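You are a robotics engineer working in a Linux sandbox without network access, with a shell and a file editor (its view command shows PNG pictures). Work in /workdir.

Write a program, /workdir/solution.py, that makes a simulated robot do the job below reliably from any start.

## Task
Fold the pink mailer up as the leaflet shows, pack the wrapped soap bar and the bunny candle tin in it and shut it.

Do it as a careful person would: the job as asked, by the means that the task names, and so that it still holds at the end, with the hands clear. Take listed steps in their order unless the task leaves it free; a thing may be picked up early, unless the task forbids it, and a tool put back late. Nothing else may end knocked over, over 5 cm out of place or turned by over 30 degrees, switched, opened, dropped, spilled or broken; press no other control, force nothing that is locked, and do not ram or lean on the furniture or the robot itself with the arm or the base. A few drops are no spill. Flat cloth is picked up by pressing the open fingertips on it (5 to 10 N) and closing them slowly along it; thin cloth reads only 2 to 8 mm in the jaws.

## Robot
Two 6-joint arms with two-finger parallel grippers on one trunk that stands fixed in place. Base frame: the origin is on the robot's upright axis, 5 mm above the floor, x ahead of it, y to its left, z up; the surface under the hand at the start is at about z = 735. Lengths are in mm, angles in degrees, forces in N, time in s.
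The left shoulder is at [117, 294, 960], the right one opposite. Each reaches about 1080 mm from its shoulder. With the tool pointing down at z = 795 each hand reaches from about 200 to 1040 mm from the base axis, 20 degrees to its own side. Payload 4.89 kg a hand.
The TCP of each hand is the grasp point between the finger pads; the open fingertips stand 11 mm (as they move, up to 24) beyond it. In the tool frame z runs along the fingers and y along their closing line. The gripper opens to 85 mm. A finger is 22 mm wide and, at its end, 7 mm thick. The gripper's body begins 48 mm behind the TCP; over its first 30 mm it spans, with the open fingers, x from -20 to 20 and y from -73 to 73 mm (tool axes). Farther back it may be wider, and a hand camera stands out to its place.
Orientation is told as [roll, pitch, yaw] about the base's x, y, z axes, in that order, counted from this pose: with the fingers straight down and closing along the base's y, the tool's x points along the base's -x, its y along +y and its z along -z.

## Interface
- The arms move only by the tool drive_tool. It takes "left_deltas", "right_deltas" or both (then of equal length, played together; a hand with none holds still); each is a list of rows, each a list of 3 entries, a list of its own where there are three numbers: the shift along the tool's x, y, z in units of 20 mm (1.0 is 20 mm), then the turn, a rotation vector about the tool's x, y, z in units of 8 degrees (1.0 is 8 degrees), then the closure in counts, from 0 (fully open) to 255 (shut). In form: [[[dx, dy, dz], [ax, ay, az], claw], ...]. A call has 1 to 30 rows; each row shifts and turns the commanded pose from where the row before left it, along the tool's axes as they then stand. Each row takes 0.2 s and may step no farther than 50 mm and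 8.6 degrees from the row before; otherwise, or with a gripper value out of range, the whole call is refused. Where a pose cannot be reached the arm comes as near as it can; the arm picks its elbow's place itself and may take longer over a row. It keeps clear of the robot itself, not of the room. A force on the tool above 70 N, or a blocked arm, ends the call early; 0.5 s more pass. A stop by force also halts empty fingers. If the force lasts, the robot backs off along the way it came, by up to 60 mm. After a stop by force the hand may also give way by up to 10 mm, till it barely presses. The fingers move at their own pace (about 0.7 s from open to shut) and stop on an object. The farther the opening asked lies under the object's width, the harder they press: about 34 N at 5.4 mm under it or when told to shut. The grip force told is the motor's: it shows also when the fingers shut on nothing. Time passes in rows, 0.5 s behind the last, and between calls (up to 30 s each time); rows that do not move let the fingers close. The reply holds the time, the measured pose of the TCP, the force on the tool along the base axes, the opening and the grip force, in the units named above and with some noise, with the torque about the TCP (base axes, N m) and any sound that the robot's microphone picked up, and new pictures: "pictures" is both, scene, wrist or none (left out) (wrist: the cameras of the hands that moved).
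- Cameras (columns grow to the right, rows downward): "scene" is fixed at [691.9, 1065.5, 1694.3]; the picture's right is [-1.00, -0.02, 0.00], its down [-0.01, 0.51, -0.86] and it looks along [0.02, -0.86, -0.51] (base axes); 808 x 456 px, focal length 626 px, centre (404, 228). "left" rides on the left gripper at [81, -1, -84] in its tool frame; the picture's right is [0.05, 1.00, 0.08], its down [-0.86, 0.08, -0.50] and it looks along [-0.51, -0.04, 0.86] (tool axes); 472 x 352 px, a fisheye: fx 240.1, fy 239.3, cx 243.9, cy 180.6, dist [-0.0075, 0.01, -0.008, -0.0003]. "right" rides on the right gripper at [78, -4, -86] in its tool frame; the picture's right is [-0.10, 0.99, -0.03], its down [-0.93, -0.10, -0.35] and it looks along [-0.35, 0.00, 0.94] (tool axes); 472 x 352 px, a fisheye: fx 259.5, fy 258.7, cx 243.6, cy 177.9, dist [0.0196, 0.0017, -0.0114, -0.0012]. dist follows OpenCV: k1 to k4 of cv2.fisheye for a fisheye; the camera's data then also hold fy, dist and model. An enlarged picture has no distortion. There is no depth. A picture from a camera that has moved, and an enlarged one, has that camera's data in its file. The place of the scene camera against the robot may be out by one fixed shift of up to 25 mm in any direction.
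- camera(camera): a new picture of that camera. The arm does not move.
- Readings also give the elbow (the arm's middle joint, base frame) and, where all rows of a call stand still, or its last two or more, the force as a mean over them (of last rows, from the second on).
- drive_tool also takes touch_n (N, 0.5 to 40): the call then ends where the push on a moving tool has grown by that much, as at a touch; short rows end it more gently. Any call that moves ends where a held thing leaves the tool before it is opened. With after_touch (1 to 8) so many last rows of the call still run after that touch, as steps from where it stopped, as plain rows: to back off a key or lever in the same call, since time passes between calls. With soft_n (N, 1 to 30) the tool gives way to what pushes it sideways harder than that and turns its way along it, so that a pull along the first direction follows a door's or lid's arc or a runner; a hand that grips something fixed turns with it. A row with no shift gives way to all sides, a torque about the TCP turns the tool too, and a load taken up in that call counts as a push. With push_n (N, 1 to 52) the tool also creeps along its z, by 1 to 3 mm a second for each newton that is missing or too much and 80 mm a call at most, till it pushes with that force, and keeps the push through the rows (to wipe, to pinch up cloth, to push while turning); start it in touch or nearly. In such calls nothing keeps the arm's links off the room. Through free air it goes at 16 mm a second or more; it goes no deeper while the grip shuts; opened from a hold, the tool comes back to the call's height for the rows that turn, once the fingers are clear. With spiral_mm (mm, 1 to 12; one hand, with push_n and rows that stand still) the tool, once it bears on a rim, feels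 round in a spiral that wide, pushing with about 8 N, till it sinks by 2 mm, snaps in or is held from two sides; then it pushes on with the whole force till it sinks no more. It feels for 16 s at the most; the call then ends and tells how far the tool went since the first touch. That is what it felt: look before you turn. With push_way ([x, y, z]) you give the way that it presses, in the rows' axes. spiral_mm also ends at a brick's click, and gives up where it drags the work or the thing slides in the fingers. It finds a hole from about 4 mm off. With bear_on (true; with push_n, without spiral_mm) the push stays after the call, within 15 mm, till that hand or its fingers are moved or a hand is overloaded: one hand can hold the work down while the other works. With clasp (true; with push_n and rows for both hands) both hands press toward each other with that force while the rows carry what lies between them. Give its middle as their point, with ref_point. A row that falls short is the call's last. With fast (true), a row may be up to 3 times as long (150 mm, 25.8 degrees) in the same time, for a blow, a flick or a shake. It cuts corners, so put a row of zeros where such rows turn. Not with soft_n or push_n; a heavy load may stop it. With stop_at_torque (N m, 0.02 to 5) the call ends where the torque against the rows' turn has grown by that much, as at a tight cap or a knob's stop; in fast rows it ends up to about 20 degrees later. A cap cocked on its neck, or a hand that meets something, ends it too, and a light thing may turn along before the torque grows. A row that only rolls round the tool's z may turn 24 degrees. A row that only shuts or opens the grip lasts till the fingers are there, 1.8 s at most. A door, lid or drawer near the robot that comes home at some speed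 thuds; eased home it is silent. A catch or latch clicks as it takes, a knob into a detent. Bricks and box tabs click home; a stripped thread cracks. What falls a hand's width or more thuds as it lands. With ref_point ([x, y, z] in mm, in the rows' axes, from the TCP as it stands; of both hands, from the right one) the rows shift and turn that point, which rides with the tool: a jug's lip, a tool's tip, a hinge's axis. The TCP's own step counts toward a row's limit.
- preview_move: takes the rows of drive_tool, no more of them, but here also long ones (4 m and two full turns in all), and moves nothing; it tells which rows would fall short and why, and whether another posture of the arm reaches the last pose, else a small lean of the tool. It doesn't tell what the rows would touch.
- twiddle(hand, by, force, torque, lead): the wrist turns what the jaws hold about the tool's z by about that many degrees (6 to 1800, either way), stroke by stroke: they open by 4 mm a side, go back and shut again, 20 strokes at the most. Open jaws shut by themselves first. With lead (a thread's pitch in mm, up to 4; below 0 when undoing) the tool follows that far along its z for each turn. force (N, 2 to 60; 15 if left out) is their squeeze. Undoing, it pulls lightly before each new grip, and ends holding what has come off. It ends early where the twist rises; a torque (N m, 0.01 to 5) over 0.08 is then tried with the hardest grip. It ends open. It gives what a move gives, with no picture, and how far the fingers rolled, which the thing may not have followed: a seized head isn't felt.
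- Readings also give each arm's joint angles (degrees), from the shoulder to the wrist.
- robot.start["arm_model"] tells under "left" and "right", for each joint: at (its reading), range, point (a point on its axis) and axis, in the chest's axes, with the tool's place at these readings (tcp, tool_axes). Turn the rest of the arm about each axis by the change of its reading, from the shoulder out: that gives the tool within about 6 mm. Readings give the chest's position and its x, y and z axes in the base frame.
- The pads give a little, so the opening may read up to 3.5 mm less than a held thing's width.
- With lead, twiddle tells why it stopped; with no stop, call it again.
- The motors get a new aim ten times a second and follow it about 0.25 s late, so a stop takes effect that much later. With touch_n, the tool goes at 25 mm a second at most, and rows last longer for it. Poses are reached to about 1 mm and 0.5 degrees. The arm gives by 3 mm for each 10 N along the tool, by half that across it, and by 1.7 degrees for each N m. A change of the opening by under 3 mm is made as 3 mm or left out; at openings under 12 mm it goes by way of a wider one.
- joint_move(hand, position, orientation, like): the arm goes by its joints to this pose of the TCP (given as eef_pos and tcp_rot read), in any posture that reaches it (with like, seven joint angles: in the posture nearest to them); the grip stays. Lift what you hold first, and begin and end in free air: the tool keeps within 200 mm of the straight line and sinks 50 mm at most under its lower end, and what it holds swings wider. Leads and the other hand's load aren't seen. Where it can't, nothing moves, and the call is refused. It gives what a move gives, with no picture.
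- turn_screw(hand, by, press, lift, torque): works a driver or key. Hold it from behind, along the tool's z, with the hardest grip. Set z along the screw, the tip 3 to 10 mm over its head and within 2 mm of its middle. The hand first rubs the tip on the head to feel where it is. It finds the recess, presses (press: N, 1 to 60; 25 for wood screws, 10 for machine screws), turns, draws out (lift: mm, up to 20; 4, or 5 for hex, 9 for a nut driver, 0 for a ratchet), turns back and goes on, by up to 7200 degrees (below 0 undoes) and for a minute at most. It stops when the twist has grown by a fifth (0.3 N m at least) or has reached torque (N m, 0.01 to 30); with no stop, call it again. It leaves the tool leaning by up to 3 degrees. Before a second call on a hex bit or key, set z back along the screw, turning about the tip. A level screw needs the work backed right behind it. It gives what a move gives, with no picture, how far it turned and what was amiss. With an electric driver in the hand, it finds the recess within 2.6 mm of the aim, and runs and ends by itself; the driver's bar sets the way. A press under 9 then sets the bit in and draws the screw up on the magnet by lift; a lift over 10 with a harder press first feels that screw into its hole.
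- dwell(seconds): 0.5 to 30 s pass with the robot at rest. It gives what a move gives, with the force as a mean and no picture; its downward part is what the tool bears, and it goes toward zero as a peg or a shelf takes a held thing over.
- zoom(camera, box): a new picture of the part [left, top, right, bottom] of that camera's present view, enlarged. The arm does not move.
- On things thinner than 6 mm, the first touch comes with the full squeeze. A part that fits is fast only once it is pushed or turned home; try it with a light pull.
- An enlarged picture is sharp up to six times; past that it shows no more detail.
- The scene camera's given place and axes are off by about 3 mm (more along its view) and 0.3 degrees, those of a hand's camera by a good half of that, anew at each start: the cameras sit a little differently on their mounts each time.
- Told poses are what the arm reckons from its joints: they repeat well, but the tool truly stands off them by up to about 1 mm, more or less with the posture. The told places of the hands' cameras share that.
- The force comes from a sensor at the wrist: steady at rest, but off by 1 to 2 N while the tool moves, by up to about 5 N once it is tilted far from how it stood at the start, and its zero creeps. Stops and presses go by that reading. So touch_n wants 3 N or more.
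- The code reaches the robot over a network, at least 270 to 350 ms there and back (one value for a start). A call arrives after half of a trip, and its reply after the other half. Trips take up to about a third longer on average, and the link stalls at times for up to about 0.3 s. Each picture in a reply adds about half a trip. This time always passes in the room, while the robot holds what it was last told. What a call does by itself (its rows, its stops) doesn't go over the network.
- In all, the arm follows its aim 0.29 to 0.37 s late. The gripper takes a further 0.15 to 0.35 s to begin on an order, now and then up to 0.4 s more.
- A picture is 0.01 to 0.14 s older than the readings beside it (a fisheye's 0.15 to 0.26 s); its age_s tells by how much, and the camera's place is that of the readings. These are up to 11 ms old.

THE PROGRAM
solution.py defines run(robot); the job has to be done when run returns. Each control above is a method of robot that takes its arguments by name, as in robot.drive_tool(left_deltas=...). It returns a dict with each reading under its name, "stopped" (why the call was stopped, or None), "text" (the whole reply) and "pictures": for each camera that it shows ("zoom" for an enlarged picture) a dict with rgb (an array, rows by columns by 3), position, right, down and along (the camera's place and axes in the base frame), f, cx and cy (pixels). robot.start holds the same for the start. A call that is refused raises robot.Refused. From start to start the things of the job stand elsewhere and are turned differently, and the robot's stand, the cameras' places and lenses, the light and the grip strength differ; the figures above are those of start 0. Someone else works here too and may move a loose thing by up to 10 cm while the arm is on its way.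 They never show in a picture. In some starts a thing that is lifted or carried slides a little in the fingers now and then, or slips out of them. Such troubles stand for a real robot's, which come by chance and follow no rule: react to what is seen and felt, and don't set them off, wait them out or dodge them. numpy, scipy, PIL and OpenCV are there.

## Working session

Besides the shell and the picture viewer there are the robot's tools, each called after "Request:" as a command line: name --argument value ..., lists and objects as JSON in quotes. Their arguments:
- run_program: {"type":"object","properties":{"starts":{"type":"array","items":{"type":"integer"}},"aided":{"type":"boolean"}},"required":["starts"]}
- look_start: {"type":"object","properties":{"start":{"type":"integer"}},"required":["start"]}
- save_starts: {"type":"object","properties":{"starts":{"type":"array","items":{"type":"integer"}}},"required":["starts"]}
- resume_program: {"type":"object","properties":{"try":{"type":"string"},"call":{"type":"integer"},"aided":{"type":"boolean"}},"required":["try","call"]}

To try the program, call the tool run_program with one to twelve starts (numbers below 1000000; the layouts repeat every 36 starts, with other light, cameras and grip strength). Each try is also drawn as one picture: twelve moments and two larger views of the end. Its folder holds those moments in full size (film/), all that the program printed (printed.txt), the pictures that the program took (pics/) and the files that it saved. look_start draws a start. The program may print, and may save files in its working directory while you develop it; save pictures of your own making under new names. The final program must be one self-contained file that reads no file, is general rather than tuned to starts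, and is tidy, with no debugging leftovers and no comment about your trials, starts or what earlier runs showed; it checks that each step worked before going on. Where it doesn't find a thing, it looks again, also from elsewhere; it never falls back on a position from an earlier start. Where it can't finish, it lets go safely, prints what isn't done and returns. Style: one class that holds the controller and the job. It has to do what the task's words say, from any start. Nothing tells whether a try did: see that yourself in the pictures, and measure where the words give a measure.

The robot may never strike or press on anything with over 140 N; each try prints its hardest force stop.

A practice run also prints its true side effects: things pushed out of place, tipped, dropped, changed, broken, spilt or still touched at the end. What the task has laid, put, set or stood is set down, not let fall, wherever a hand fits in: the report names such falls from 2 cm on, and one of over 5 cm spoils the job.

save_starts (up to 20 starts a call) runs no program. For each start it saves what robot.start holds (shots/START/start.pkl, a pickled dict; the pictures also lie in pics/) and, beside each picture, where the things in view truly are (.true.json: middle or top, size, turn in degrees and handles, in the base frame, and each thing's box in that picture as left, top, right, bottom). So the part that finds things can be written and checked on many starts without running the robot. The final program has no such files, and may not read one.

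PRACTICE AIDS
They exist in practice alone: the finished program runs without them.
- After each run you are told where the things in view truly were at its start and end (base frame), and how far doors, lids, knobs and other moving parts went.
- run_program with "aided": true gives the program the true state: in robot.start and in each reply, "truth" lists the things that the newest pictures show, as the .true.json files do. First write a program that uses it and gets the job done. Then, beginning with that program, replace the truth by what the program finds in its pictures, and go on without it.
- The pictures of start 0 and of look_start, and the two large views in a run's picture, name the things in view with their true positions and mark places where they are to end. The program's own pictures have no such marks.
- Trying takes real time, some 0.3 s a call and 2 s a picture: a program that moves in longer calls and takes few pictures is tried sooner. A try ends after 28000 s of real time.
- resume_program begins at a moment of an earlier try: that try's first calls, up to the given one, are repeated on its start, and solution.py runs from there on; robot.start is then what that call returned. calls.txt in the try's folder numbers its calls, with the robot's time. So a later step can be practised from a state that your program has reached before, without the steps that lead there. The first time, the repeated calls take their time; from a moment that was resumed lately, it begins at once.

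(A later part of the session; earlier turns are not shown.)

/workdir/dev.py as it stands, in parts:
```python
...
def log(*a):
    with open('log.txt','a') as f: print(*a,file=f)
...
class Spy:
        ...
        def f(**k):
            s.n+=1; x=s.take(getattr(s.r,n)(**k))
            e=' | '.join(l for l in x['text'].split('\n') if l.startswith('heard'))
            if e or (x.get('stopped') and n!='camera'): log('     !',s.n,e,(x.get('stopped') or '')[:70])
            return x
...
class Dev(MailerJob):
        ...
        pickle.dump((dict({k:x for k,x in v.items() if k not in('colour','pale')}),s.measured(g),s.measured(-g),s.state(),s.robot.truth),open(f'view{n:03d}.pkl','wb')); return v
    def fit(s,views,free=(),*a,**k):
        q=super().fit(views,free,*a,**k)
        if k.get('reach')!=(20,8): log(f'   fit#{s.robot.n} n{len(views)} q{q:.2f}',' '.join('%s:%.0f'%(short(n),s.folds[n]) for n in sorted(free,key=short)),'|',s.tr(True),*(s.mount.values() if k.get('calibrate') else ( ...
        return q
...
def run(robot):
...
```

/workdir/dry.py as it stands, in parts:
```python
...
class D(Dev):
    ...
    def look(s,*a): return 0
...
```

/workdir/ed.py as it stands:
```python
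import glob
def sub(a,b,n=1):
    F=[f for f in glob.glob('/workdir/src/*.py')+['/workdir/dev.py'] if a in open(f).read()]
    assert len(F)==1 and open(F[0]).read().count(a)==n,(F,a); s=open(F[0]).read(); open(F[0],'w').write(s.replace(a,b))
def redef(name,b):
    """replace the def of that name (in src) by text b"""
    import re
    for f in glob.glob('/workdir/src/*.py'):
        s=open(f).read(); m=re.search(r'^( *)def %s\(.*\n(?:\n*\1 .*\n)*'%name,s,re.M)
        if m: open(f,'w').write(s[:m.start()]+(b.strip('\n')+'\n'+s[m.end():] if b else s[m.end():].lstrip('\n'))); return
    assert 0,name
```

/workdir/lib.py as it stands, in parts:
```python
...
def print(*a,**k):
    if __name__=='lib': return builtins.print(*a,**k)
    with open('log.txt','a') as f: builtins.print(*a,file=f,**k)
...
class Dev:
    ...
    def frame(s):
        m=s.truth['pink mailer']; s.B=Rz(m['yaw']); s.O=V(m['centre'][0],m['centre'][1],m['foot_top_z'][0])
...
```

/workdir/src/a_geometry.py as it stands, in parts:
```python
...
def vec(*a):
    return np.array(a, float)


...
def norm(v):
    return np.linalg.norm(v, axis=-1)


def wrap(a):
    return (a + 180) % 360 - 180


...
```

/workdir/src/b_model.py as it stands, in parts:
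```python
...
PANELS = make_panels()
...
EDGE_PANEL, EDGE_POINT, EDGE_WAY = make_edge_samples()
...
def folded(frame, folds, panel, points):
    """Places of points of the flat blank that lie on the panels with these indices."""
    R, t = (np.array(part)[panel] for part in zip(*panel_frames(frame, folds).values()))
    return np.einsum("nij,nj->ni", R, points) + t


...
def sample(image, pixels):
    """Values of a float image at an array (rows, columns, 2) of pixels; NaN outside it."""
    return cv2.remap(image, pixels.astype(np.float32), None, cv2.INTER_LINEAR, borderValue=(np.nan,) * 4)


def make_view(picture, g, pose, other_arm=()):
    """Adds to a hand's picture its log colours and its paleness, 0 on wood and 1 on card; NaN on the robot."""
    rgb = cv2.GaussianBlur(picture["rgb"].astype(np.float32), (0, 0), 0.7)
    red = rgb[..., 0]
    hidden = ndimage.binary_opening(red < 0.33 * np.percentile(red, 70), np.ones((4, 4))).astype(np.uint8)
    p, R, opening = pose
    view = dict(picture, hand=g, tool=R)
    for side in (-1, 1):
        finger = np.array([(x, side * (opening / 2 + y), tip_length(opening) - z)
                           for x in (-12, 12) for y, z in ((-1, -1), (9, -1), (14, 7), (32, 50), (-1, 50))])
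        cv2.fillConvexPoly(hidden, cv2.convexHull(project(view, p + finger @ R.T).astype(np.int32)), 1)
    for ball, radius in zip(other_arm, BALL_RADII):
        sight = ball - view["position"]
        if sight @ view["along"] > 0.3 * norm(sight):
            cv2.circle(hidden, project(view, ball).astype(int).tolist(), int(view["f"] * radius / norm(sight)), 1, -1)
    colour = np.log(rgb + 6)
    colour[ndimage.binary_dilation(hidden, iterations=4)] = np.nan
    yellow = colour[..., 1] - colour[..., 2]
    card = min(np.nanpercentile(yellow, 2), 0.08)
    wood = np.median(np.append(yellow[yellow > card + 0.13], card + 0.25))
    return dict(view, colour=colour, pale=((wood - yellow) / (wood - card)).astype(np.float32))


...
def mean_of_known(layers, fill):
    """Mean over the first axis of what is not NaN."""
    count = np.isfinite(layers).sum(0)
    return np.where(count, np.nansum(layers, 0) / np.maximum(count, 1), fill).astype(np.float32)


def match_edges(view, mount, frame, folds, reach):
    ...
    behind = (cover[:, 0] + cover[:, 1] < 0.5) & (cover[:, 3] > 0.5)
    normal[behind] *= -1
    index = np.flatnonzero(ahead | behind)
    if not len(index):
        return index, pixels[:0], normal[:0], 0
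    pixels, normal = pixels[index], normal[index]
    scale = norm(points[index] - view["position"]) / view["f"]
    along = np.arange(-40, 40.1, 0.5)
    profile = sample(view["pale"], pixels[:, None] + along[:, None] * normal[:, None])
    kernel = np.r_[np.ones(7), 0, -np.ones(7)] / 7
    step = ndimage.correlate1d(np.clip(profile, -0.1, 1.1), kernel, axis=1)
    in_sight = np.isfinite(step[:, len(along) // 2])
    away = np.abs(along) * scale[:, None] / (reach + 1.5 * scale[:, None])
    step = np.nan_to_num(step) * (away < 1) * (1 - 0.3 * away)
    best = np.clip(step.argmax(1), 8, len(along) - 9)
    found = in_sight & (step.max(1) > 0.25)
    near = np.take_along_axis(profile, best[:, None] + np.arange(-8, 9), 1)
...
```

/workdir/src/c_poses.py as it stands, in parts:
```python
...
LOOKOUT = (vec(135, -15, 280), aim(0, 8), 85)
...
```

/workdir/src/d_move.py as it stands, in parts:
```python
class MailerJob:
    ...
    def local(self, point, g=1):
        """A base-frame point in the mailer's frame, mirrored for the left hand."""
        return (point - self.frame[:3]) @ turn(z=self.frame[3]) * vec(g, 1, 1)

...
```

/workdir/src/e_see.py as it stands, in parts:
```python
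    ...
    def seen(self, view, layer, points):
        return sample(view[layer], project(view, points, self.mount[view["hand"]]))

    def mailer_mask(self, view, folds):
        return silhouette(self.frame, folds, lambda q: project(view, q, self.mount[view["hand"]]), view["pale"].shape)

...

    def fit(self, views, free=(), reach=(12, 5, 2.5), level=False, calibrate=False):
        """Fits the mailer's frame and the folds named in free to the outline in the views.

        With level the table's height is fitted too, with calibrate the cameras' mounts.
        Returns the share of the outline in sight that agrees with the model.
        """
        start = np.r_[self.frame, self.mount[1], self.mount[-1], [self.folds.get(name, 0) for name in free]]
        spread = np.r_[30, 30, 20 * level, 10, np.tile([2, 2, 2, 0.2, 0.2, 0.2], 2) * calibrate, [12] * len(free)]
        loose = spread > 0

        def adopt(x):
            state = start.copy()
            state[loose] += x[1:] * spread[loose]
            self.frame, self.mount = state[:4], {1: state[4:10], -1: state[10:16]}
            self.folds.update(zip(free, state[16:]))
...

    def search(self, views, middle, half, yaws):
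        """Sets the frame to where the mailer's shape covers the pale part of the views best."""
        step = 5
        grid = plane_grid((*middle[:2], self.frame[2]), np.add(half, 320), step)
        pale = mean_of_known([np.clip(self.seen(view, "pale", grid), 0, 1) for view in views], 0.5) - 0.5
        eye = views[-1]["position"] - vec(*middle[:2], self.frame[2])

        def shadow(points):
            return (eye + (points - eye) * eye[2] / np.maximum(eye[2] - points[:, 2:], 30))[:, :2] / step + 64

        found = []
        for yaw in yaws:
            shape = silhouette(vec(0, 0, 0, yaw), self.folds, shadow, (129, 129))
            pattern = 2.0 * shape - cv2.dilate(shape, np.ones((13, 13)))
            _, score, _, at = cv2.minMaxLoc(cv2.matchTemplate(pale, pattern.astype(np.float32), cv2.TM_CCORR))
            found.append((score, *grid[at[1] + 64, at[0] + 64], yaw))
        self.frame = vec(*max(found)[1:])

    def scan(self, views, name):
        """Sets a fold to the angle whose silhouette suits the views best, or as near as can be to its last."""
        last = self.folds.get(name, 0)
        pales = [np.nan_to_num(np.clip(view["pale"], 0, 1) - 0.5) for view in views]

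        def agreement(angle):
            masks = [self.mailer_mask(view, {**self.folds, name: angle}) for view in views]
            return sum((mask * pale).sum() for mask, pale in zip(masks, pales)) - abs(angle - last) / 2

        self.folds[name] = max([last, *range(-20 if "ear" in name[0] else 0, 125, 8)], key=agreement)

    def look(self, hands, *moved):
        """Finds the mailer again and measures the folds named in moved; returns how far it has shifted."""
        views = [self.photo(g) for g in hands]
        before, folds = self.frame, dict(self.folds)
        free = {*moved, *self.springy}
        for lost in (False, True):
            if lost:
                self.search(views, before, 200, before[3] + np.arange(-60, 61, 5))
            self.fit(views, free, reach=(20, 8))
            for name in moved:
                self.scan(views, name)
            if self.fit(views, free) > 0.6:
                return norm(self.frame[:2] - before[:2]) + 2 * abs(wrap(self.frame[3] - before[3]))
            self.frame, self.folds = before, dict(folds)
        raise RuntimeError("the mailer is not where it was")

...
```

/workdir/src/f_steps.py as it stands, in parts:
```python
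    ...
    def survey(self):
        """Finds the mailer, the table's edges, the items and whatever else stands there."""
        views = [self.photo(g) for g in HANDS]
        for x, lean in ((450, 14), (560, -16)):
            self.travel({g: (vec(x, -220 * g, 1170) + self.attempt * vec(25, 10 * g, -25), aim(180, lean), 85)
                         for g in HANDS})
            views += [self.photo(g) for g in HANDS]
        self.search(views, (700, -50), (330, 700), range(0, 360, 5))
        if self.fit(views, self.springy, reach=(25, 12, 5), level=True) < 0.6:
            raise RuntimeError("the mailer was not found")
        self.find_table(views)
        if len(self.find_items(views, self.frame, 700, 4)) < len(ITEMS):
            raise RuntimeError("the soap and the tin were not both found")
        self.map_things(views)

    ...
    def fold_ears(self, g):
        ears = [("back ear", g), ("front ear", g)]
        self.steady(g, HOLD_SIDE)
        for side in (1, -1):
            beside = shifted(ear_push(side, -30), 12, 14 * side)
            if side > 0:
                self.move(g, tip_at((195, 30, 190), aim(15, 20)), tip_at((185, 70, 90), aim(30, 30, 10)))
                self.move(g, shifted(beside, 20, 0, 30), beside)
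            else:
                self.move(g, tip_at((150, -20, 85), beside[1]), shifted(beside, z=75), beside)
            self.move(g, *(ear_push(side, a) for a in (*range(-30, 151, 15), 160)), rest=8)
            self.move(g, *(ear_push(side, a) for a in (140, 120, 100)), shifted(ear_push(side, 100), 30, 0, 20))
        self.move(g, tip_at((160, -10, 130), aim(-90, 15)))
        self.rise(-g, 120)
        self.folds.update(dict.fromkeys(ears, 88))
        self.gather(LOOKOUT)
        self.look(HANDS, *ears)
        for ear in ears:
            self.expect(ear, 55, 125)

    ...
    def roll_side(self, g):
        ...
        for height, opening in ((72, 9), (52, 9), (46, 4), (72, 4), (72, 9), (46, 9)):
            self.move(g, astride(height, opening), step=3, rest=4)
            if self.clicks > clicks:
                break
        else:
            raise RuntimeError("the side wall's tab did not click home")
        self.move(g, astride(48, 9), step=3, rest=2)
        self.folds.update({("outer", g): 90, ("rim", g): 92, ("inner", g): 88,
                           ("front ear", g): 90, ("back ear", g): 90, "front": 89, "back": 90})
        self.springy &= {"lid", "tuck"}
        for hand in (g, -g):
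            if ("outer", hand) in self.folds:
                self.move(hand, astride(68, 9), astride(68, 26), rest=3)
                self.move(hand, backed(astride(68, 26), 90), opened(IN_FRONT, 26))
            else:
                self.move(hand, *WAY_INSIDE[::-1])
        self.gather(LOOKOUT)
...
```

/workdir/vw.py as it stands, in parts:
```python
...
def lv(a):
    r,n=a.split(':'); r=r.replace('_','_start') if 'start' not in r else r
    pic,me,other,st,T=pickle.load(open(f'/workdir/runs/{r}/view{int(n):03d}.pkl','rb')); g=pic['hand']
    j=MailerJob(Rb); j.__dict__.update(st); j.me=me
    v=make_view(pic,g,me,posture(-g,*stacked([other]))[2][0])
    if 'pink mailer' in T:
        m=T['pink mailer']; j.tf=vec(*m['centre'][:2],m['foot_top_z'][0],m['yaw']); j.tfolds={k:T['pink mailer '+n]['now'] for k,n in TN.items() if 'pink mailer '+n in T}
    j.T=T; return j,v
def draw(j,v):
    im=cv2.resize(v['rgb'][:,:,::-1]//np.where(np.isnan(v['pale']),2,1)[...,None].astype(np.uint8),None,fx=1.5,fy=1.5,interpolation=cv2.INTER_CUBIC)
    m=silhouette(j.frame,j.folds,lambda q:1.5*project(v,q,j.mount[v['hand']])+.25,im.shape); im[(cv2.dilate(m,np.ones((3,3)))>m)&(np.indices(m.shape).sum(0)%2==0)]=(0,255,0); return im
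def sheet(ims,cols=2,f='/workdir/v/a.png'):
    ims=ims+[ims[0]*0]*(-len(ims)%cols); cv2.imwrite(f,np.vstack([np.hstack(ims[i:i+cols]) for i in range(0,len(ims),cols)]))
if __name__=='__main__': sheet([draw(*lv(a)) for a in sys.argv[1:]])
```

View /workdir/v/a.png

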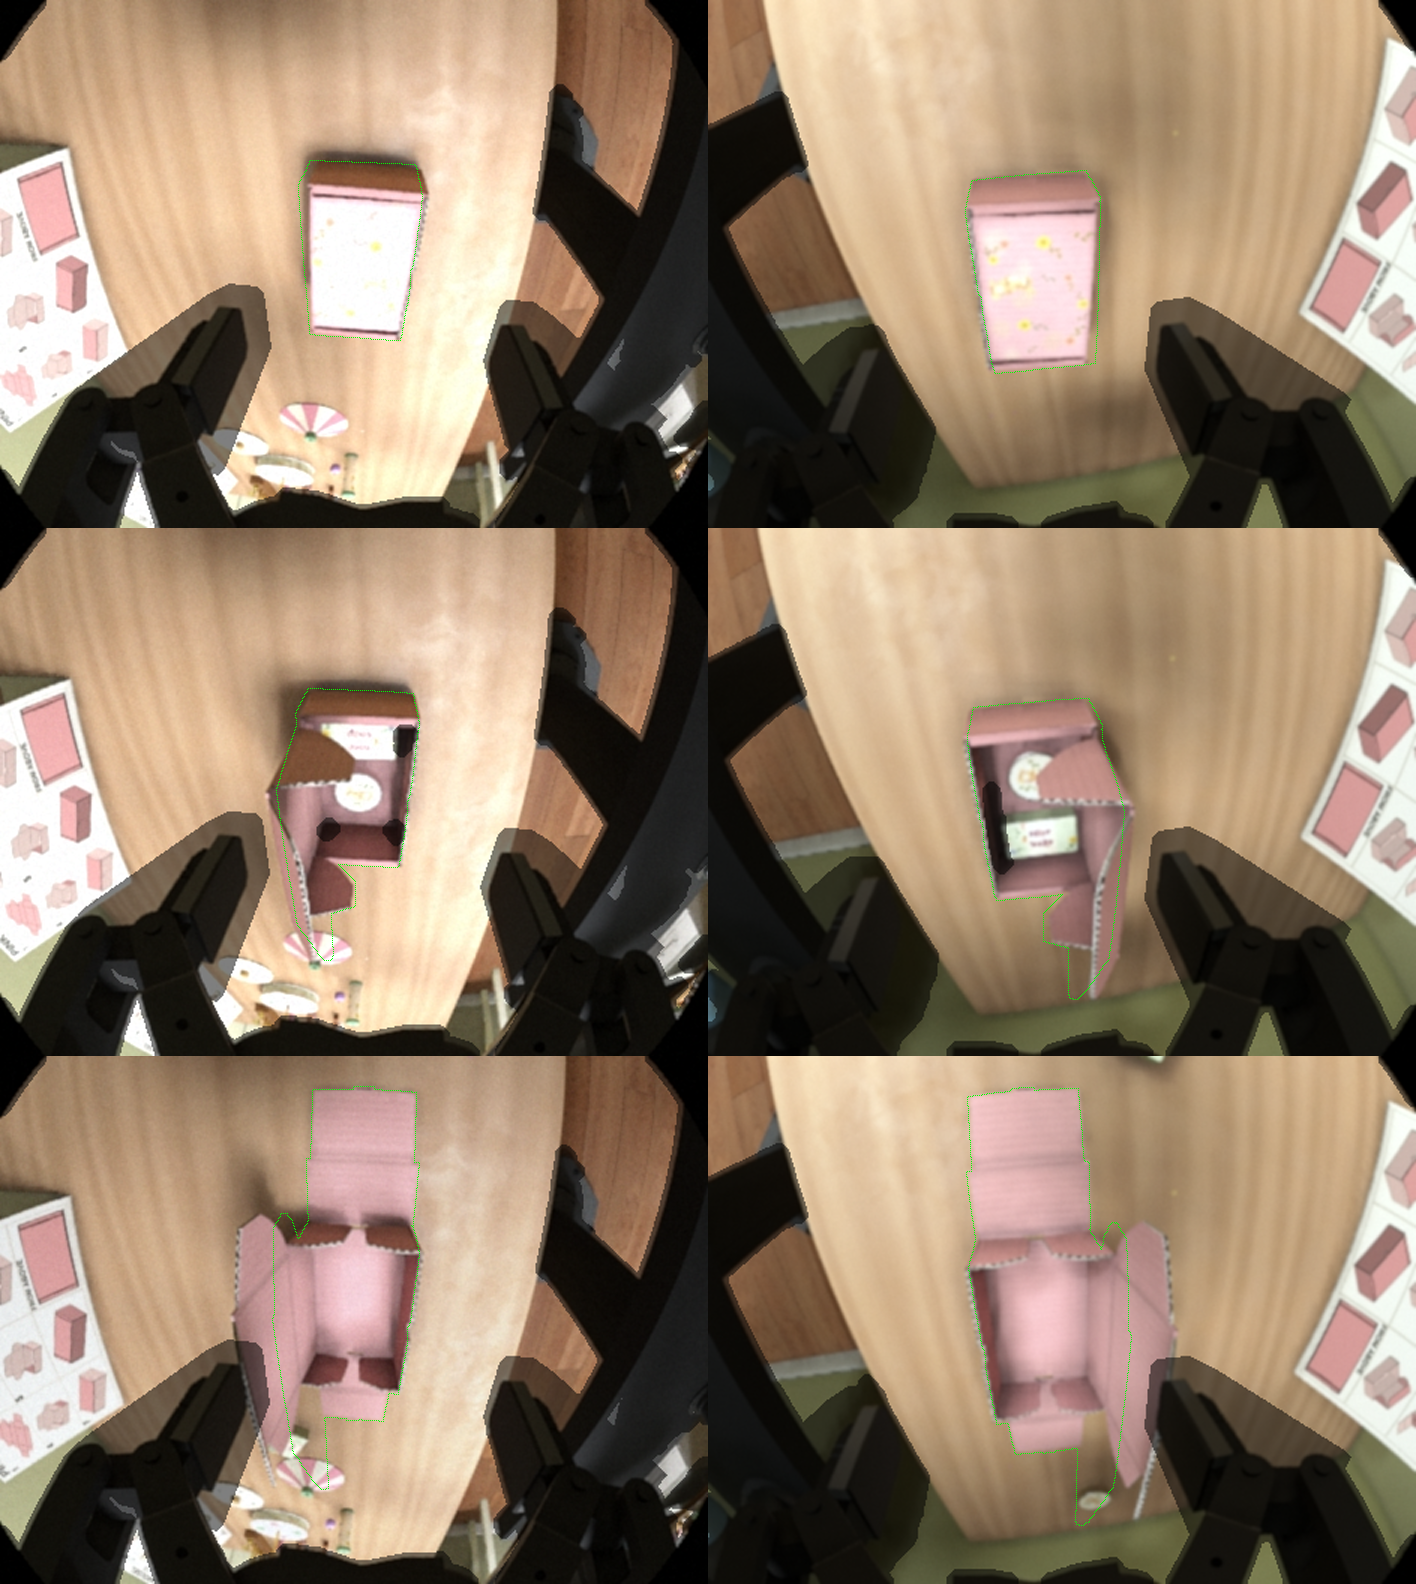

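```bash
cd /workdir && cat > /tmp/c.py <<'E'
exec(open('vw.py').read().split("if __name__")[0])
ims=[]
for a in sys.argv[1:]:
    j,v=lv(a); c=np.log(cv2.GaussianBlur(v['rgb'].astype(np.float32),(0,0),.7)+6)
    red=c[...,0]-c[...,1]; yel=c[...,1]-c[...,2]
    wood=np.abs(v['pale'])<.3
    r0,y0=np.median(red[wood]),np.median(yel[wood]); print(a,r0,y0)
    g=lambda x:cv2.cvtColor(np.clip(np.nan_to_num(x)*170+45,0,255).astype(np.uint8),cv2.COLOR_GRAY2BGR)
    ims+=[x[:,90:390] for x in (v['rgb'][:,:,::-1],g(v['pale']),g((red-r0)/.2),g((red-r0-.5*(yel-y0))/.2))]
sheet(ims,4)
E
python3 /tmp/c.py 038_5:248 038_5:249 035_4:113 035_6:115
```

```text
038_5:248 0.18152237 0.21193743
038_5:249 0.16605711 0.24445677
035_4:113 0.14461088 0.2523389
035_6:115 0.30744028 0.2620659
```

View /workdir/v/a.png

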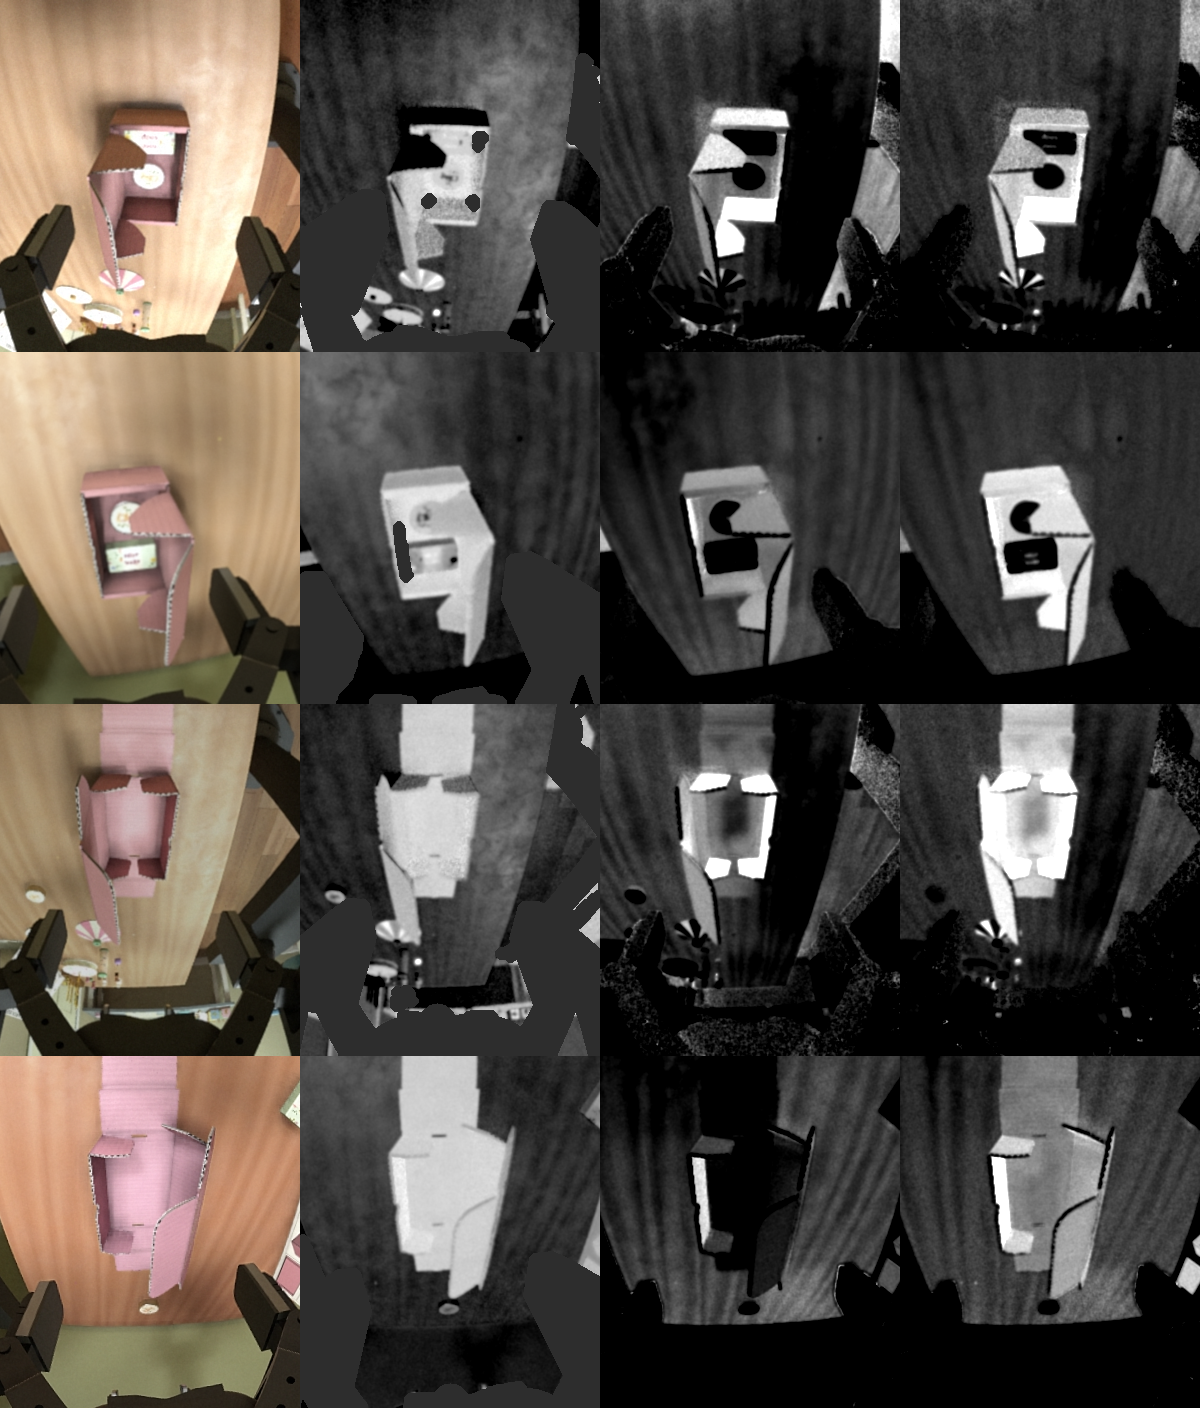

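```bash
cd /workdir && python3 - <<'E'
from ed import *
sub('''    """Adds to a hand's picture its log colours and its paleness, 0 on wood and 1 on card; NaN on the robot."""
    rgb = cv2.GaussianBlur(picture["rgb"].astype(np.float32), (0, 0), 0.7)
    red = rgb[..., 0]
    hidden = ndimage.binary_opening(red < 0.33 * np.percentile(red, 70), np.ones((4, 4))).astype(np.uint8)
''','''    """Adds layers to a hand's picture; they are NaN on the robot.

    colour: log colours. pale: 0 on wood, 1 on white things and on card in full light.
    card: like pale, and 1 on card in the shade too. cut: high on the card's thin white edges.
    """
    rgb = cv2.GaussianBlur(picture["rgb"].astype(np.float32), (0, 0), 0.7)
    black = (rgb[..., 0] < 0.33 * np.percentile(rgb[..., 0], 70)) & (rgb[..., 0] < 1.5 * rgb[..., 1] + 8)
    hidden = ndimage.binary_opening(black, np.ones((4, 4))).astype(np.uint8)
''')
sub('''    yellow = colour[..., 1] - colour[..., 2]
    card = min(np.nanpercentile(yellow, 2), 0.08)
    wood = np.median(np.append(yellow[yellow > card + 0.13], card + 0.25))
    return dict(view, colour=colour, pale=((wood - yellow) / (wood - card)).astype(np.float32))
''','''    yellow, pink = colour @ np.float32([0, 1, -1]), colour @ np.float32([5, -7.5, 2.5])
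    card = min(np.nanpercentile(yellow, 2), 0.08)
    wood = np.median(np.append(yellow[yellow > card + 0.13], card + 0.25))
    pale = ((wood - yellow) / (wood - card)).astype(np.float32)
    pink -= np.median(np.append(pink[np.abs(pale) < 0.3], 0))
    grey = np.clip(np.nan_to_num(np.minimum(pale, 1) - pink), -0.5, 1.5)
    return dict(view, colour=colour, pale=pale, card=np.maximum(pale, np.minimum(pink, 1)),
                cut=np.clip(ndimage.white_tophat(grey, 9) - 0.15, 0, 0.6))
''')
sub('profile = sample(view["pale"], pix','profile = sample(view["card"], pix')
redef('scan','''
    def scan(self, views, name):
        """Sets a fold to the angle at which the silhouette and the panel's cut edges suit the views best."""
        last = self.folds.get(name, 0)
        cards = [np.nan_to_num(np.clip(view["card"], 0, 1) - 0.5) for view in views]
        own = EDGE_PANEL == list(PANELS).index(name)

        def agreement(angle):
            folds = {**self.folds, name: angle}
            edge = folded(self.frame, folds, EDGE_PANEL[own], EDGE_POINT[own] * (1, 1, 0.5))
            return sum((self.mailer_mask(view, folds) * card).sum() + 12 * np.nansum(self.seen(view, "cut", edge[None]))
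                       for view, card in zip(views, cards)) - abs(angle - last) / 4

        self.folds[name] = max([last, *range(-30 if "ear" in name[0] else 0, 135, 3)], key=agreement)
''')
E
cat > t5.py <<'E'
# t5.py run... : replay look() on the saved views, against the truth
exec(open('/workdir/vw.py').read().split("if __name__")[0])
from multiprocessing import Pool
import time
def short(n): return n[0]+n[-1] if isinstance(n,str) else 'lr'[n[1]>0]+''.join(w[0] for w in n[0].split())
def groups(r):
    N=sorted(int(f[-7:-4]) for f in glob.glob(f'/workdir/runs/{r.replace("_","_start")}/view*.pkl')); G=[]
    for n in N:
        if n<12: continue
        if G and G[-1][-1]==n-1: G[-1].append(n)
        else: G.append([n])
    return G
def one(a):
    r,G,prev=a; cv2.setNumThreads(1)
    JV=[lv(f'{r}:{n}') for n in G]; j=JV[-1][0]; V=[v for _,v in JV]
    if len(G)==1 and norm(j.local(j.me[0],V[0]['hand'])-LOOKOUT[0])>30 and 'tuck' in j.folds: return None,None
    old=lv(f'{r}:{prev}')[0].folds if prev else j.folds
    moved=[n for n in j.folds if abs(j.folds[n]-old.get(n,0))>30 and n[0] not in('rim','inner') and not(n=='tuck' and j.folds[n]>80)]
    for n in j.folds:
        if n not in moved and n in j.springy and old.get(n)==j.folds[n] and n in j.tfolds: j.folds[n]=j.tfolds[n]+np.random.randn()*2
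    j.frame=j.frame+vec(*eval(os.environ.get('D','0,0,0,0')))
    it=iter(V); j.photo=lambda g:next(it); Q=[]; f=j.fit
    j.fit=lambda *a,**k:(Q.append(f(*a,**k)),Q[-1])[1]; t=time.process_time()
    try: j.look(G,*moved); e=''
    except RuntimeError as x: e='LOST'
    d=j.local(j.tf[:3])
    return f'{r}:{G[0]} n{len(G)} q{Q[-1]:.2f}{"*"*(len(Q)>2)} e{d[0]:.1f},{d[1]:.1f},{wrap(j.tf[3]-j.frame[3]):.1f} {e} '+' '.join('%s%s:%.0f/%.0f'%('>'*(n in moved),short(n),j.folds[n],j.tfolds.get(n,999)) for n in j.folds if n in moved or abs(j.folds[n]-j.tfolds.get(n,999))>5),[draw(j,v)[:,150:570] for v in V]
if __name__=='__main__':
    A=[]
    for r in sys.argv[1:]:
        r,*only=r.split(':'); G=groups(r); A+=[(r,g,G[i-1][0] if i else 0) for i,g in enumerate(G) if not only or str(g[0]) in only]
    ims=[]
    with Pool(os.cpu_count()) as P:
        for s,im in P.imap(one,A):
            if s: print(s); ims+=im
    if len(ims)<9: sheet(ims,min(4,len(ims)))
E
nproc; time OMP_NUM_THREADS=1 OPENBLAS_NUM_THREADS=1 python3 t5.py 035_4 035_6 036_5 038_5 039_5
```

```text
2
035_4:14 n1 q0.99 e-1.6,0.6,-0.5  
035_4:22 n1 q0.99 e-1.5,0.7,-0.4  >ft:92/92 rfe:-31/-55
035_4:26 n1 q0.99 e-0.4,-3.0,-0.4  
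035_4:33 n2 q0.92 e-0.4,-3.2,0.1  
035_4:37 n1 q0.99 e1.3,1.5,-0.0  
035_4:39 n1 q1.00 e-2.6,-0.3,-0.1  
035_4:41 n1 q0.96 e-0.8,-3.6,-0.0  
035_4:44 n1 q0.95 e0.2,-0.3,-0.3  rfe:-24/-29
035_4:46 n1 q1.00 e1.5,-1.3,-0.1  
035_4:48 n1 q0.98 e0.1,-2.4,0.2  
035_4:54 n1 q0.98 e0.8,-1.1,-0.1  
035_4:61 n1 q0.99 e-0.0,-0.8,-0.1  >tk:38/76
035_4:75 n2 q0.89 e-0.1,-0.9,-0.6  >bk:94/88 ld:4/14
035_4:81 n1 q0.90 e-0.3,-0.7,-0.7  bk:94/88 ld:4/14
035_4:94 n2 q0.93 e-0.9,-0.5,-0.1  >rfe:109/99 >rbe:89/88
035_4:100 n1 q0.99 e-0.4,-0.0,0.0  rfe:105/99 ld:7/13
035_4:113 n2 q0.95 e-0.7,-0.8,-0.1  rfe:114/99 >lfe:95/90 rbe:103/88 >lbe:96/89
035_4:119 n1 q0.95 e-0.8,-2.0,0.7  rbe:82/88
035_6:15 n1 q1.00 e-2.1,-0.5,0.3  
035_6:23 n1 q0.99 e-1.9,0.1,0.2  >ft:95/92 rfe:-28/-54
035_6:26 n1 q0.96 e0.3,-2.7,-0.0  rfe:-6/-26
035_6:34 n2 q0.77 e-0.2,-0.8,0.2  
035_6:38 n1 q0.96 e-0.1,3.1,0.4  
035_6:40 n1 q0.99 e-2.1,0.4,0.3  
035_6:42 n1 q0.94 e1.2,-2.0,0.4  
035_6:45 n1 q0.97 e0.1,0.5,0.1  lfe:38/-26
035_6:47 n1 q1.00 e-0.1,0.5,0.1  
035_6:49 n1 q0.97 e-0.1,0.9,0.3  
035_6:55 n1 q0.98 e1.1,0.6,0.2  
035_6:62 n1 q0.94 e0.0,0.5,0.2  >tk:36/75
035_6:76 n2 q0.37* e-6.8,30.4,9.0 LOST >bk:89/62 ld:4/86 rbe:-16/-0 lbe:-16/-0
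035_6:95 n2 q0.78 e-0.3,0.7,0.3  >rfe:80/73 tk:-2/33 bk:48/27 ld:63/70 >rbe:49/46
035_6:101 n1 q0.99 e-0.9,0.7,0.4  rfe:83/73 ld:65/70
035_6:114 n2 q0.94 e-0.3,-0.0,-0.1  >lfe:109/98 tk:44/31 >lbe:58/57
036_5:54 n1 q1.00 e1.6,0.5,0.1  
036_5:61 n1 q0.99 e-0.0,0.3,0.2  >tk:36/72
036_5:79 n2 q0.92 e-0.1,-0.1,-0.1  >bk:85/84
036_5:85 n1 q0.96 e0.9,-0.2,-0.1  tk:26/34
036_5:99 n2 q0.97 e0.3,0.7,-0.1  >rfe:94/91 >rbe:95/89
036_5:105 n1 q0.90 e0.2,-0.3,-0.0  rbe:97/89
036_5:119 n2 q0.97 e0.4,0.2,0.2  rfe:97/91 >lfe:98/91 rbe:98/89 >lbe:98/90
036_5:125 n1 q0.88 e-0.0,-0.9,0.4  tk:59/34 rbe:83/89
038_5:125 n1 q0.97 e-0.2,0.3,0.4  rbe:80/89 lbe:95/90
038_5:155 n2 q0.93 e0.8,-0.4,0.2  >ro:90/90
038_5:159 n1 q0.98 e0.5,-0.4,-0.3  
038_5:183 n2 q0.91 e0.2,-1.2,0.3  >lo:89/90
038_5:205 n2 q0.94 e0.4,-1.0,0.3  
038_5:224 n2 q0.93 e0.1,-1.2,0.4  
038_5:230 n1 q0.87 e1.0,-0.2,0.6  
038_5:236 n2 q0.95 e1.4,-1.3,0.2  >rw:95/94
038_5:242 n1 q0.95 e0.3,-0.7,0.2  
038_5:248 n2 q0.96 e1.3,-0.8,0.1  >lw:97/94
038_5:254 n1 q0.90 e-0.5,-0.8,0.4  
039_5:254 n1 q0.93 e0.5,0.1,-0.3  tk:23/34 rbe:90/999
039_5:273 n2 q0.99 e0.6,-0.8,0.2  >ld:114/91 rbe:90/999
real	0m14.321s
user	0m27.135s
sys	0m0.306s
```

```bash
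cd /workdir && python3 - <<'E'
from ed import *
redef('scan','''
    def scan(self, views, name):
        """Sets a fold to the angle that suits the views best: by the silhouette, and a flap's upper cut edge."""
        last = self.folds.get(name, 0)
        cards = [np.nan_to_num(np.clip(view["card"], 0, 1) - 0.5) for view in views]
        own = EDGE_PANEL == list(PANELS).index(name)
        flap = name[0] in ("front ear", "back ear", "wing")

        def agreement(angle):
            folds = {**self.folds, name: angle}
            score = sum((self.mailer_mask(view, folds) * card).sum() for view, card in zip(views, cards))
            if flap:
                edge = folded(self.frame, folds, EDGE_PANEL[own], EDGE_POINT[own] * (1, 1, 0.5))
                upper = edge[None, edge[:, 2] > edge[:, 2].mean()]
                score += 12 * sum(np.nansum(self.seen(view, "cut", upper)) for view in views)
            return score - abs(angle - last) / 4

        self.folds[name] = max([last, *range(-30 * flap, 135, 3)], key=agreement)
''')
sub('''        free = {*moved, *self.springy}
''','')
sub("self.fit(views, free, reach=(20, 8))","self.fit(views, reach=(20, 8))")
sub("self.fit(views, free) > 0.6","self.fit(views) > 0.6")
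sub("self.fit(views, self.springy, ","self.fit(views, ",2)
sub('''    def fit(self, views, free=(), reach=(12, 5, 2.5), level=False, calibrate=False):
        """Fits the mailer's frame and the folds named in free to the outline in the views.
''','''    def fit(self, views, reach=(12, 5, 2.5), level=False, calibrate=False):
        """Fits the mailer's frame and its springy folds to the outline in the views.
''')
sub('''        start = np.r_[self.frame, self.mount[1]''','''        free = list(self.springy)
        start = np.r_[self.frame, self.mount[1]''')
sub('''    def fit(s,views,free=(),*a,**k):
        q=super().fit(views,free,*a,**k)''','''    def scan(s,views,n):
        super().scan(views,n); log('   scan',short(n),s.folds[n])
    def fit(s,views,*a,**k):
        q=super().fit(views,*a,**k); free=s.springy''')
sub('''        self.folds.update(dict.fromkeys(ears, 88))
''','''        self.folds.update(dict.fromkeys(ears, 88))
        self.springy -= set(ears)
''')
sub('"front": 89, "back": 90}','"front": 90, "back": 90}')
E
sed -i 's/^    j.frame=j.frame+vec/    j.springy-={n for n in j.folds if "ear" in n[0] and j.folds[n]>40}\n    if "front" in j.folds and "front" not in j.springy: j.folds["front"]=90\n&/' t5.py
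export OMP_NUM_THREADS=1 OPENBLAS_NUM_THREADS=1; python3 t5.py 035_4:94:113:119 035_6:95:114 036_5:99:119 038_5 039_5; D=60,-70,0,20 python3 t5.py 036_5:79:119 038_5:155:183:248;  cat t3.py
```

```text
035_4:94 n2 q0.94 e-0.9,-0.6,-0.1  >rfe:102/99 >rbe:93/88
035_4:113 n2 q0.95 e-0.7,-0.8,-0.1  >lfe:90/90 >lbe:88/89
035_4:119 n1 q0.95 e-0.6,-2.1,0.8  
035_6:95 n2 q0.07* e-3.2,-5.9,-2.0 LOST >rfe:88/73 >rbe:88/46
035_6:114 n2 q0.93 e-0.2,-0.1,-0.0  >lfe:102/98 tk:44/31 >lbe:57/57
036_5:99 n2 q0.97 e0.3,0.7,-0.1  >rfe:93/91 >rbe:90/89
036_5:119 n2 q0.97 e0.4,0.2,0.2  >lfe:93/91 >lbe:90/90
038_5:125 n1 q0.96 e-0.2,0.2,0.4  
038_5:155 n2 q0.93 e0.8,0.1,0.3  >ro:90/90
038_5:159 n1 q0.99 e0.4,0.2,-0.2  
038_5:183 n2 q0.91 e0.5,-0.8,0.4  >lo:90/90
038_5:205 n2 q0.94 e0.4,-0.6,0.3  
038_5:224 n2 q0.93 e0.1,-0.9,0.4  
038_5:230 n1 q0.88 e0.9,0.2,0.6  
038_5:236 n2 q0.95 e1.4,-1.1,0.2  >rw:96/94
038_5:242 n1 q0.98 e0.2,-0.4,0.2  
038_5:248 n2 q0.96 e1.2,-0.5,0.2  >lw:96/94
038_5:254 n1 q0.90 e-0.4,-0.6,0.3  
039_5:254 n1 q0.97 e0.6,0.5,-0.5  tk:23/34 rbe:90/999
039_5:273 n2 q0.98 e0.6,-0.3,0.3  >ld:90/91 rbe:90/999
036_5:79 n2 q0.94* e-0.1,-0.1,-0.1  tk:26/34 >bk:85/84
036_5:119 n2 q0.96* e0.4,0.2,0.2  >lfe:93/91 >lbe:90/90
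038_5:155 n2 q0.93* e0.8,0.1,0.3  >ro:90/90
038_5:183 n2 q0.41* e-82.9,-35.1,-20.0 LOST >lo:90/90
038_5:248 n2 q0.16* e-84.7,-41.3,-19.0 LOST >lw:93/94
import pickle,glob,json,time,os,sys
exec(''.join(open(f).read() for f in sorted(glob.glob('src/[a-e]*.py'))))
np.set_printoptions(precision=0,suppress=True,linewidth=200)
def truth(s):
    return {t['name']:t for f in glob.glob(f'shots/{s}/pics/*.true.json') for t in json.load(open(f))['things']}
class Rb: pass
def job(s):
    r=Rb(); r.start=S=pickle.load(open(f'shots/{s}/start.pkl','rb')); j=MailerJob(r); T=truth(s)
    if os.path.exists(f'/tmp/j{s}.pkl'): j.__dict__.update(pickle.load(open(f'/tmp/j{s}.pkl','rb'))); return j
    W=[make_view(S['pictures'][NAME[g]],g,j.measured(g)) for g in HANDS]
    m=T['pink mailer']; z=m['foot_top_z'][0]; j.frame=vec(*m['centre'][:2],z,m['yaw'])
    j.items={n:vec(*T[k]['centre'][:2],z,T[k]['yaw']) for n,k in (('tin','bunny candle tin'),('soap','wrapped soap bar'))}
    j.find_table(W+[make_view(S['pictures']['scene'],1,j.measured(1))]); j.map_things(W)
    pickle.dump({k:v for k,v in j.__dict__.items() if k in('frame','items','table','heights','distances')},open(f'/tmp/j{s}.pkl','wb')); return j
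if __name__=='__main__':
  for s in range(36):
    j=job(s); t=time.time(); q=j.plan_spot(); f=j.plan_front_wall(); c=j.plan_carry()
    P=[j.plan_pack(n,p,j.spot) for n,p in j.items.items()]
    print(s,j.on_table(j.blank_middle()),'spot %d'%q,j.spot[[0,1,3]],j.on_table(j.spot),j.lid_hand,[int(j.floor_gap(n,p,j.spot)) for n,p in j.items.items()],'| fw %d g%d x%d c%d'%f[:4],unaim(turn(z=-j.frame[3])@f[4][1]),'| carry %d %d'%c[:2],len(c[2]),'| pack',[(int(p[0]),p[1]) for p in P],'%.0f'%(time.time()-t))
```

```bash
cd /workdir && python3 - <<'E'
from ed import *
sub('''    def search(self, views, middle, half, yaws):
        """Sets the frame to where the mailer's shape covers the pale part of the views best."""''','''    def search(self, views, layer, middle, half, yaws):
        """Sets the frame to where the mailer's shape covers this layer of the views best."""''')
sub('''        pale = mean_of_known([np.clip(self.seen(view, "pale", grid), 0, 1) for view in views], 0.5) - 0.5''','''        card = mean_of_known([np.clip(self.seen(view, layer, grid), 0, 1) for view in views], 0.5) - 0.5''')
sub("cv2.matchTemplate(pale,","cv2.matchTemplate(card,")
sub("self.search(views, before, 200,",'self.search(views[-1:], "card", before, 200,')
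sub("self.search(views, (700, -50)",'self.search(views, "pale", (700, -50)')
E
export OMP_NUM_THREADS=1 OPENBLAS_NUM_THREADS=1; for D in 60,-70,0,20 -30,90,0,-25 20,15,0,8; do D=$D python3 t5.py 035_4:26 036_5:79:119 038_5:155:183:248 039_5:273 | cut -c1-50 | tr '\n' ' '; echo; done; python3 t3.py | sed 's/  */ /g; s/\. / /g; s/\.\]/]/g'
```

```text
035_4:26 n1 q0.97 e-0.6,-3.2,-0.5   036_5:79 n2 q0.92* e-0.1,-0.1,-0.1  >bk:85/84 036_5:119 n2 q0.96* e0.4,0.2,0.2  >lfe:93/91 >lbe: 038_5:155 n2 q0.93* e0.9,0.1,0.3  >ro:90/90 038_5:183 n2 q0.48* e-82.9,-35.1,-20.0 LOST >lo:90 038_5:248 n2 q0.96* e1.2,-0.5,0.2  >lw:96/94 039_5:273 n2 q0.99* e0.5,-0.3,0.3  >ld:90/91 rbe:9 
035_4:26 n1 q1.00* e-0.4,-3.1,-0.4   036_5:79 n2 q0.92* e-0.1,-0.1,-0.1  >bk:85/84 036_5:119 n2 q0.97* e0.4,0.2,0.2  >lfe:93/91 >lbe: 038_5:155 n2 q0.93* e0.8,0.1,0.3  >ro:90/90 038_5:183 n2 q0.91* e0.5,-0.8,0.4  >lo:90/90 038_5:248 n2 q0.96* e1.2,-0.5,0.2  >lw:96/94 039_5:273 n2 q0.99* e0.6,-0.3,0.3  >ld:90/91 rbe:9 
035_4:26 n1 q0.99 e-0.4,-3.2,-0.5  rfe:-38/-29 036_5:79 n2 q0.86 e-0.1,-0.1,-0.1  >bk:85/84 rbe:- 036_5:119 n2 q0.97 e0.4,0.2,0.2  >lfe:93/91 >lbe:9 038_5:155 n2 q0.93 e0.8,0.1,0.3  >ro:90/90 038_5:183 n2 q0.91 e0.5,-0.8,0.4  >lo:90/90 038_5:248 n2 q0.96 e1.2,-0.5,0.2  >lw:96/94 039_5:273 n2 q0.99 e0.6,-0.3,0.3  >ld:90/91 rbe:90 
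0 [320 470] spot 31 [ 531 -214 -96] [185 550] 1 [33, 130] | fw 30 g1 x24 c-90 [60 18 30] | carry 30 1 22 | pack [(30, -1), (30, 1)] 2
1 [354 488] spot 15 [611 179 -74] [145 530] -1 [129, 131] | fw 30 g-1 x-24 c-90 [60 18 30] | carry 30 -1 21 | pack [(30, -1), (0, -1)] 2
2 [342 490] spot -14 [ 457 -132 -91] [205 510] 1 [137, 65] | fw 20 g1 x60 c90 [105 11 42] | carry 30 1 23 | pack [(5, 1), (17, 1)] 1
3 [270 390] spot -27 [622 27 -90] [145 510] -1 [131, 91] | fw 28 g-1 x24 c-90 [45 25 25] | carry 30 1 10 | pack [(-14, -1), (-41, 1)] 2
4 [328 548] spot 32 [498 71 -90] [185 570] 1 [66, 59] | fw 30 g1 x-24 c-90 [90 0 35] | carry 30 1 10 | pack [(30, -1), (30, 1)] 2
5 [302 438] spot 27 [ 550 -141 -90] [225 510] 1 [76, 22] | fw 30 g1 x-24 c-90 [60 18 30] | carry 30 1 15 | pack [(30, 1), (30, -1)] 2
6 [406 388] spot 2 [ 480 -149 -98] [225 530] 1 [91, 36] | fw 30 g1 x-24 c-90 [105 -9 34] | carry 30 1 15 | pack [(2, 1), (30, -1)] 2
7 [412 502] spot 28 [ 501 -163 -92] [105 510] 1 [96, 218] | fw 30 g-1 x60 c-90 [60 18 30] | carry 30 1 17 | pack [(12, -1), (30, 1)] 2
8 [340 512] spot 28 [491 -31 -88] [105 530] 1 [119, 228] | fw 30 g1 x-24 c-90 [90 0 35] | carry 30 1 13 | pack [(-3, -1), (30, 1)] 2
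9 [378 452] spot 21 [505 -2 -76] [105 510] 1 [77, 154] | fw 28 g1 x-24 c-90 [135 -25 25] | carry 30 1 10 | pack [(30, -1), (30, 1)] 2
10 [288 364] spot 6 [ 515 -212 -90] [125 570] 1 [296, -33] | fw 24 g1 x24 c-90 [45 25 25] | carry 30 1 22 | pack [(27, 1), (29, 1)] 2
11 [206 420] spot 33 [518 -48 -77] [ 85 510] 1 [70, 183] | fw 30 g1 x-24 c90 [-15 48 13] | carry 30 1 24 | pack [(30, 1), (30, 1)] 2
12 [338 404] spot 14 [493 -58 -79] [105 510] 1 [223, 21] | fw 30 g-1 x-24 c-90 [60 18 30] | carry 30 1 16 | pack [(30, 1), (30, -1)] 2
13 [194 414] spot 34 [562 -51 -90] [145 550] 1 [68, 226] | fw 30 g-1 x-24 c-90 [60 18 30] | carry 30 1 18 | pack [(29, -1), (30, 1)] 2
14 [362 424] spot 21 [489 16 -77] [ 85 510] 1 [26, 85] | fw 30 g-1 x-24 c-90 [60 18 30] | carry 30 -1 20 | pack [(14, -1), (30, 1)] 2
15 [270 552] spot 0 [462 -7 -79] [165 510] 1 [77, 162] | fw 30 g1 x-24 c-90 [60 18 30] | carry 30 1 20 | pack [(30, 1), (1, 1)] 2
16 [202 562] spot 30 [555 12 -90] [125 550] -1 [59, 43] | fw 30 g1 x-24 c-90 [60 18 30] | carry 30 1 22 | pack [(30, 1), (30, 1)] 2
17 [268 520] spot 34 [557 -22 -90] [ 85 550] 1 [169, 253] | fw 30 g1 x-24 c-90 [60 18 30] | carry 30 1 18 | pack [(-5, -1), (30, 1)] 1
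18 [258 486] spot 33 [536 -56 -96] [105 630] 1 [19, 311] | fw 30 g1 x-24 c-90 [60 18 30] | carry 30 1 22 | pack [(30, 1), (30, 1)] 2
19 [286 330] spot -2 [ 502 -210 -90] [165 530] 1 [-20, 213] | fw 30 g1 x24 c-90 [60 18 30] | carry 30 1 22 | pack [(30, -1), (-40, 1)] 2
20 [368 538] spot 31 [ 507 -138 -90] [145 510] 1 [212, 36] | fw 30 g1 x-24 c-90 [60 18 30] | carry 30 1 20 | pack [(30, 1), (2, -1)] 2
21 [382 380] spot 27 [529 -14 -87] [145 530] 1 [135, 245] | fw 30 g1 x24 c-90 [60 18 30] | carry 18 1 19 | pack [(30, -1), (23, 1)] 2
22 [270 456] spot 14 [601 129 -90] [145 590] -1 [-26, 241] | fw 30 g1 x-24 c-90 [60 18 30] | carry 30 1 20 | pack [(11, -1), (14, 1)] 2
23 [364 370] spot 5 [ 488 -202 -90] [125 470] 1 [139, 9] | fw 24 g1 x-24 c90 [30 22 37] | carry 30 1 23 | pack [(23, 1), (30, -1)] 2
24 [254 488] spot 33 [ 557 -125 -92] [ 85 550] 1 [227, 29] | fw 30 g1 x-24 c-90 [60 18 30] | carry 30 1 22 | pack [(30, 1), (23, -1)] 1
25 [312 478] spot 33 [591 93 -90] [145 590] -1 [80, 238] | fw 30 g1 x-24 c-90 [180 -30 18] | carry 30 1 10 | pack [(30, -1), (29, 1)] 2
26 [274 342] spot 15 [536 -39 -91] [165 530] 1 [-18, 220] | fw 30 g1 x24 c-90 [60 18 30] | carry 29 1 21 | pack [(30, -1), (20, 1)] 2
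27 [344 522] spot 33 [522 -27 -90] [125 610] 1 [45, 283] | fw 30 g1 x-24 c-90 [105 -9 34] | carry 30 1 13 | pack [(6, -1), (30, 1)] 1
28 [362 406] spot 24 [ 519 -174 -90] [265 490] 1 [45, 29] | fw 30 g-1 x-24 c-90 [60 18 30] | carry 30 1 13 | pack [(30, 1), (30, -1)] 2
29 [312 448] spot -20 [ 474 -206 -98] [245 590] 1 [117, -4] | fw 30 g-1 x-24 c-90 [60 18 30] | carry 30 1 14 | pack [(-9, 1), (-1, 1)] 2
30 [354 436] spot 13 [ 546 -180 -90] [225 550] 1 [7, 147] | fw 28 g1 x-24 c-90 [45 25 25] | carry 6 1 21 | pack [(27, -1), (30, 1)] 2
31 [304 360] spot 12 [ 579 -101 -88] [ 85 530] 1 [280, -35] | fw 26 g1 x24 c-90 [75 9 34] | carry 13 1 19 | pack [(30, 1), (30, -1)] 2
32 [306 346] spot 12 [479 -99 -88] [145 530] 1 [101, 213] | fw 30 g-1 x24 c-90 [60 18 30] | carry 30 1 19 | pack [(24, -1), (30, 1)] 2
33 [314 446] spot 20 [506 -54 -89] [ 85 510] 1 [174, 102] | fw 30 g-1 x-24 c-90 [60 18 30] | carry 30 1 18 | pack [(-2, -1), (30, 1)] 1
34 [176 444] spot 33 [ 560 -124 -94] [165 530] 1 [157, 278] | fw 30 g1 x-24 c-90 [60 18 30] | carry 30 1 22 | pack [(24, -1), (17, 1)] 1
35 [158 508] spot -33 [629 -67 -90] [ 85 490] 1 [37, 116] | fw 15 g1 x60 c-90 [30 30 17] | carry 30 1 19 | pack [(29, 1), (30, 1)] 1
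```

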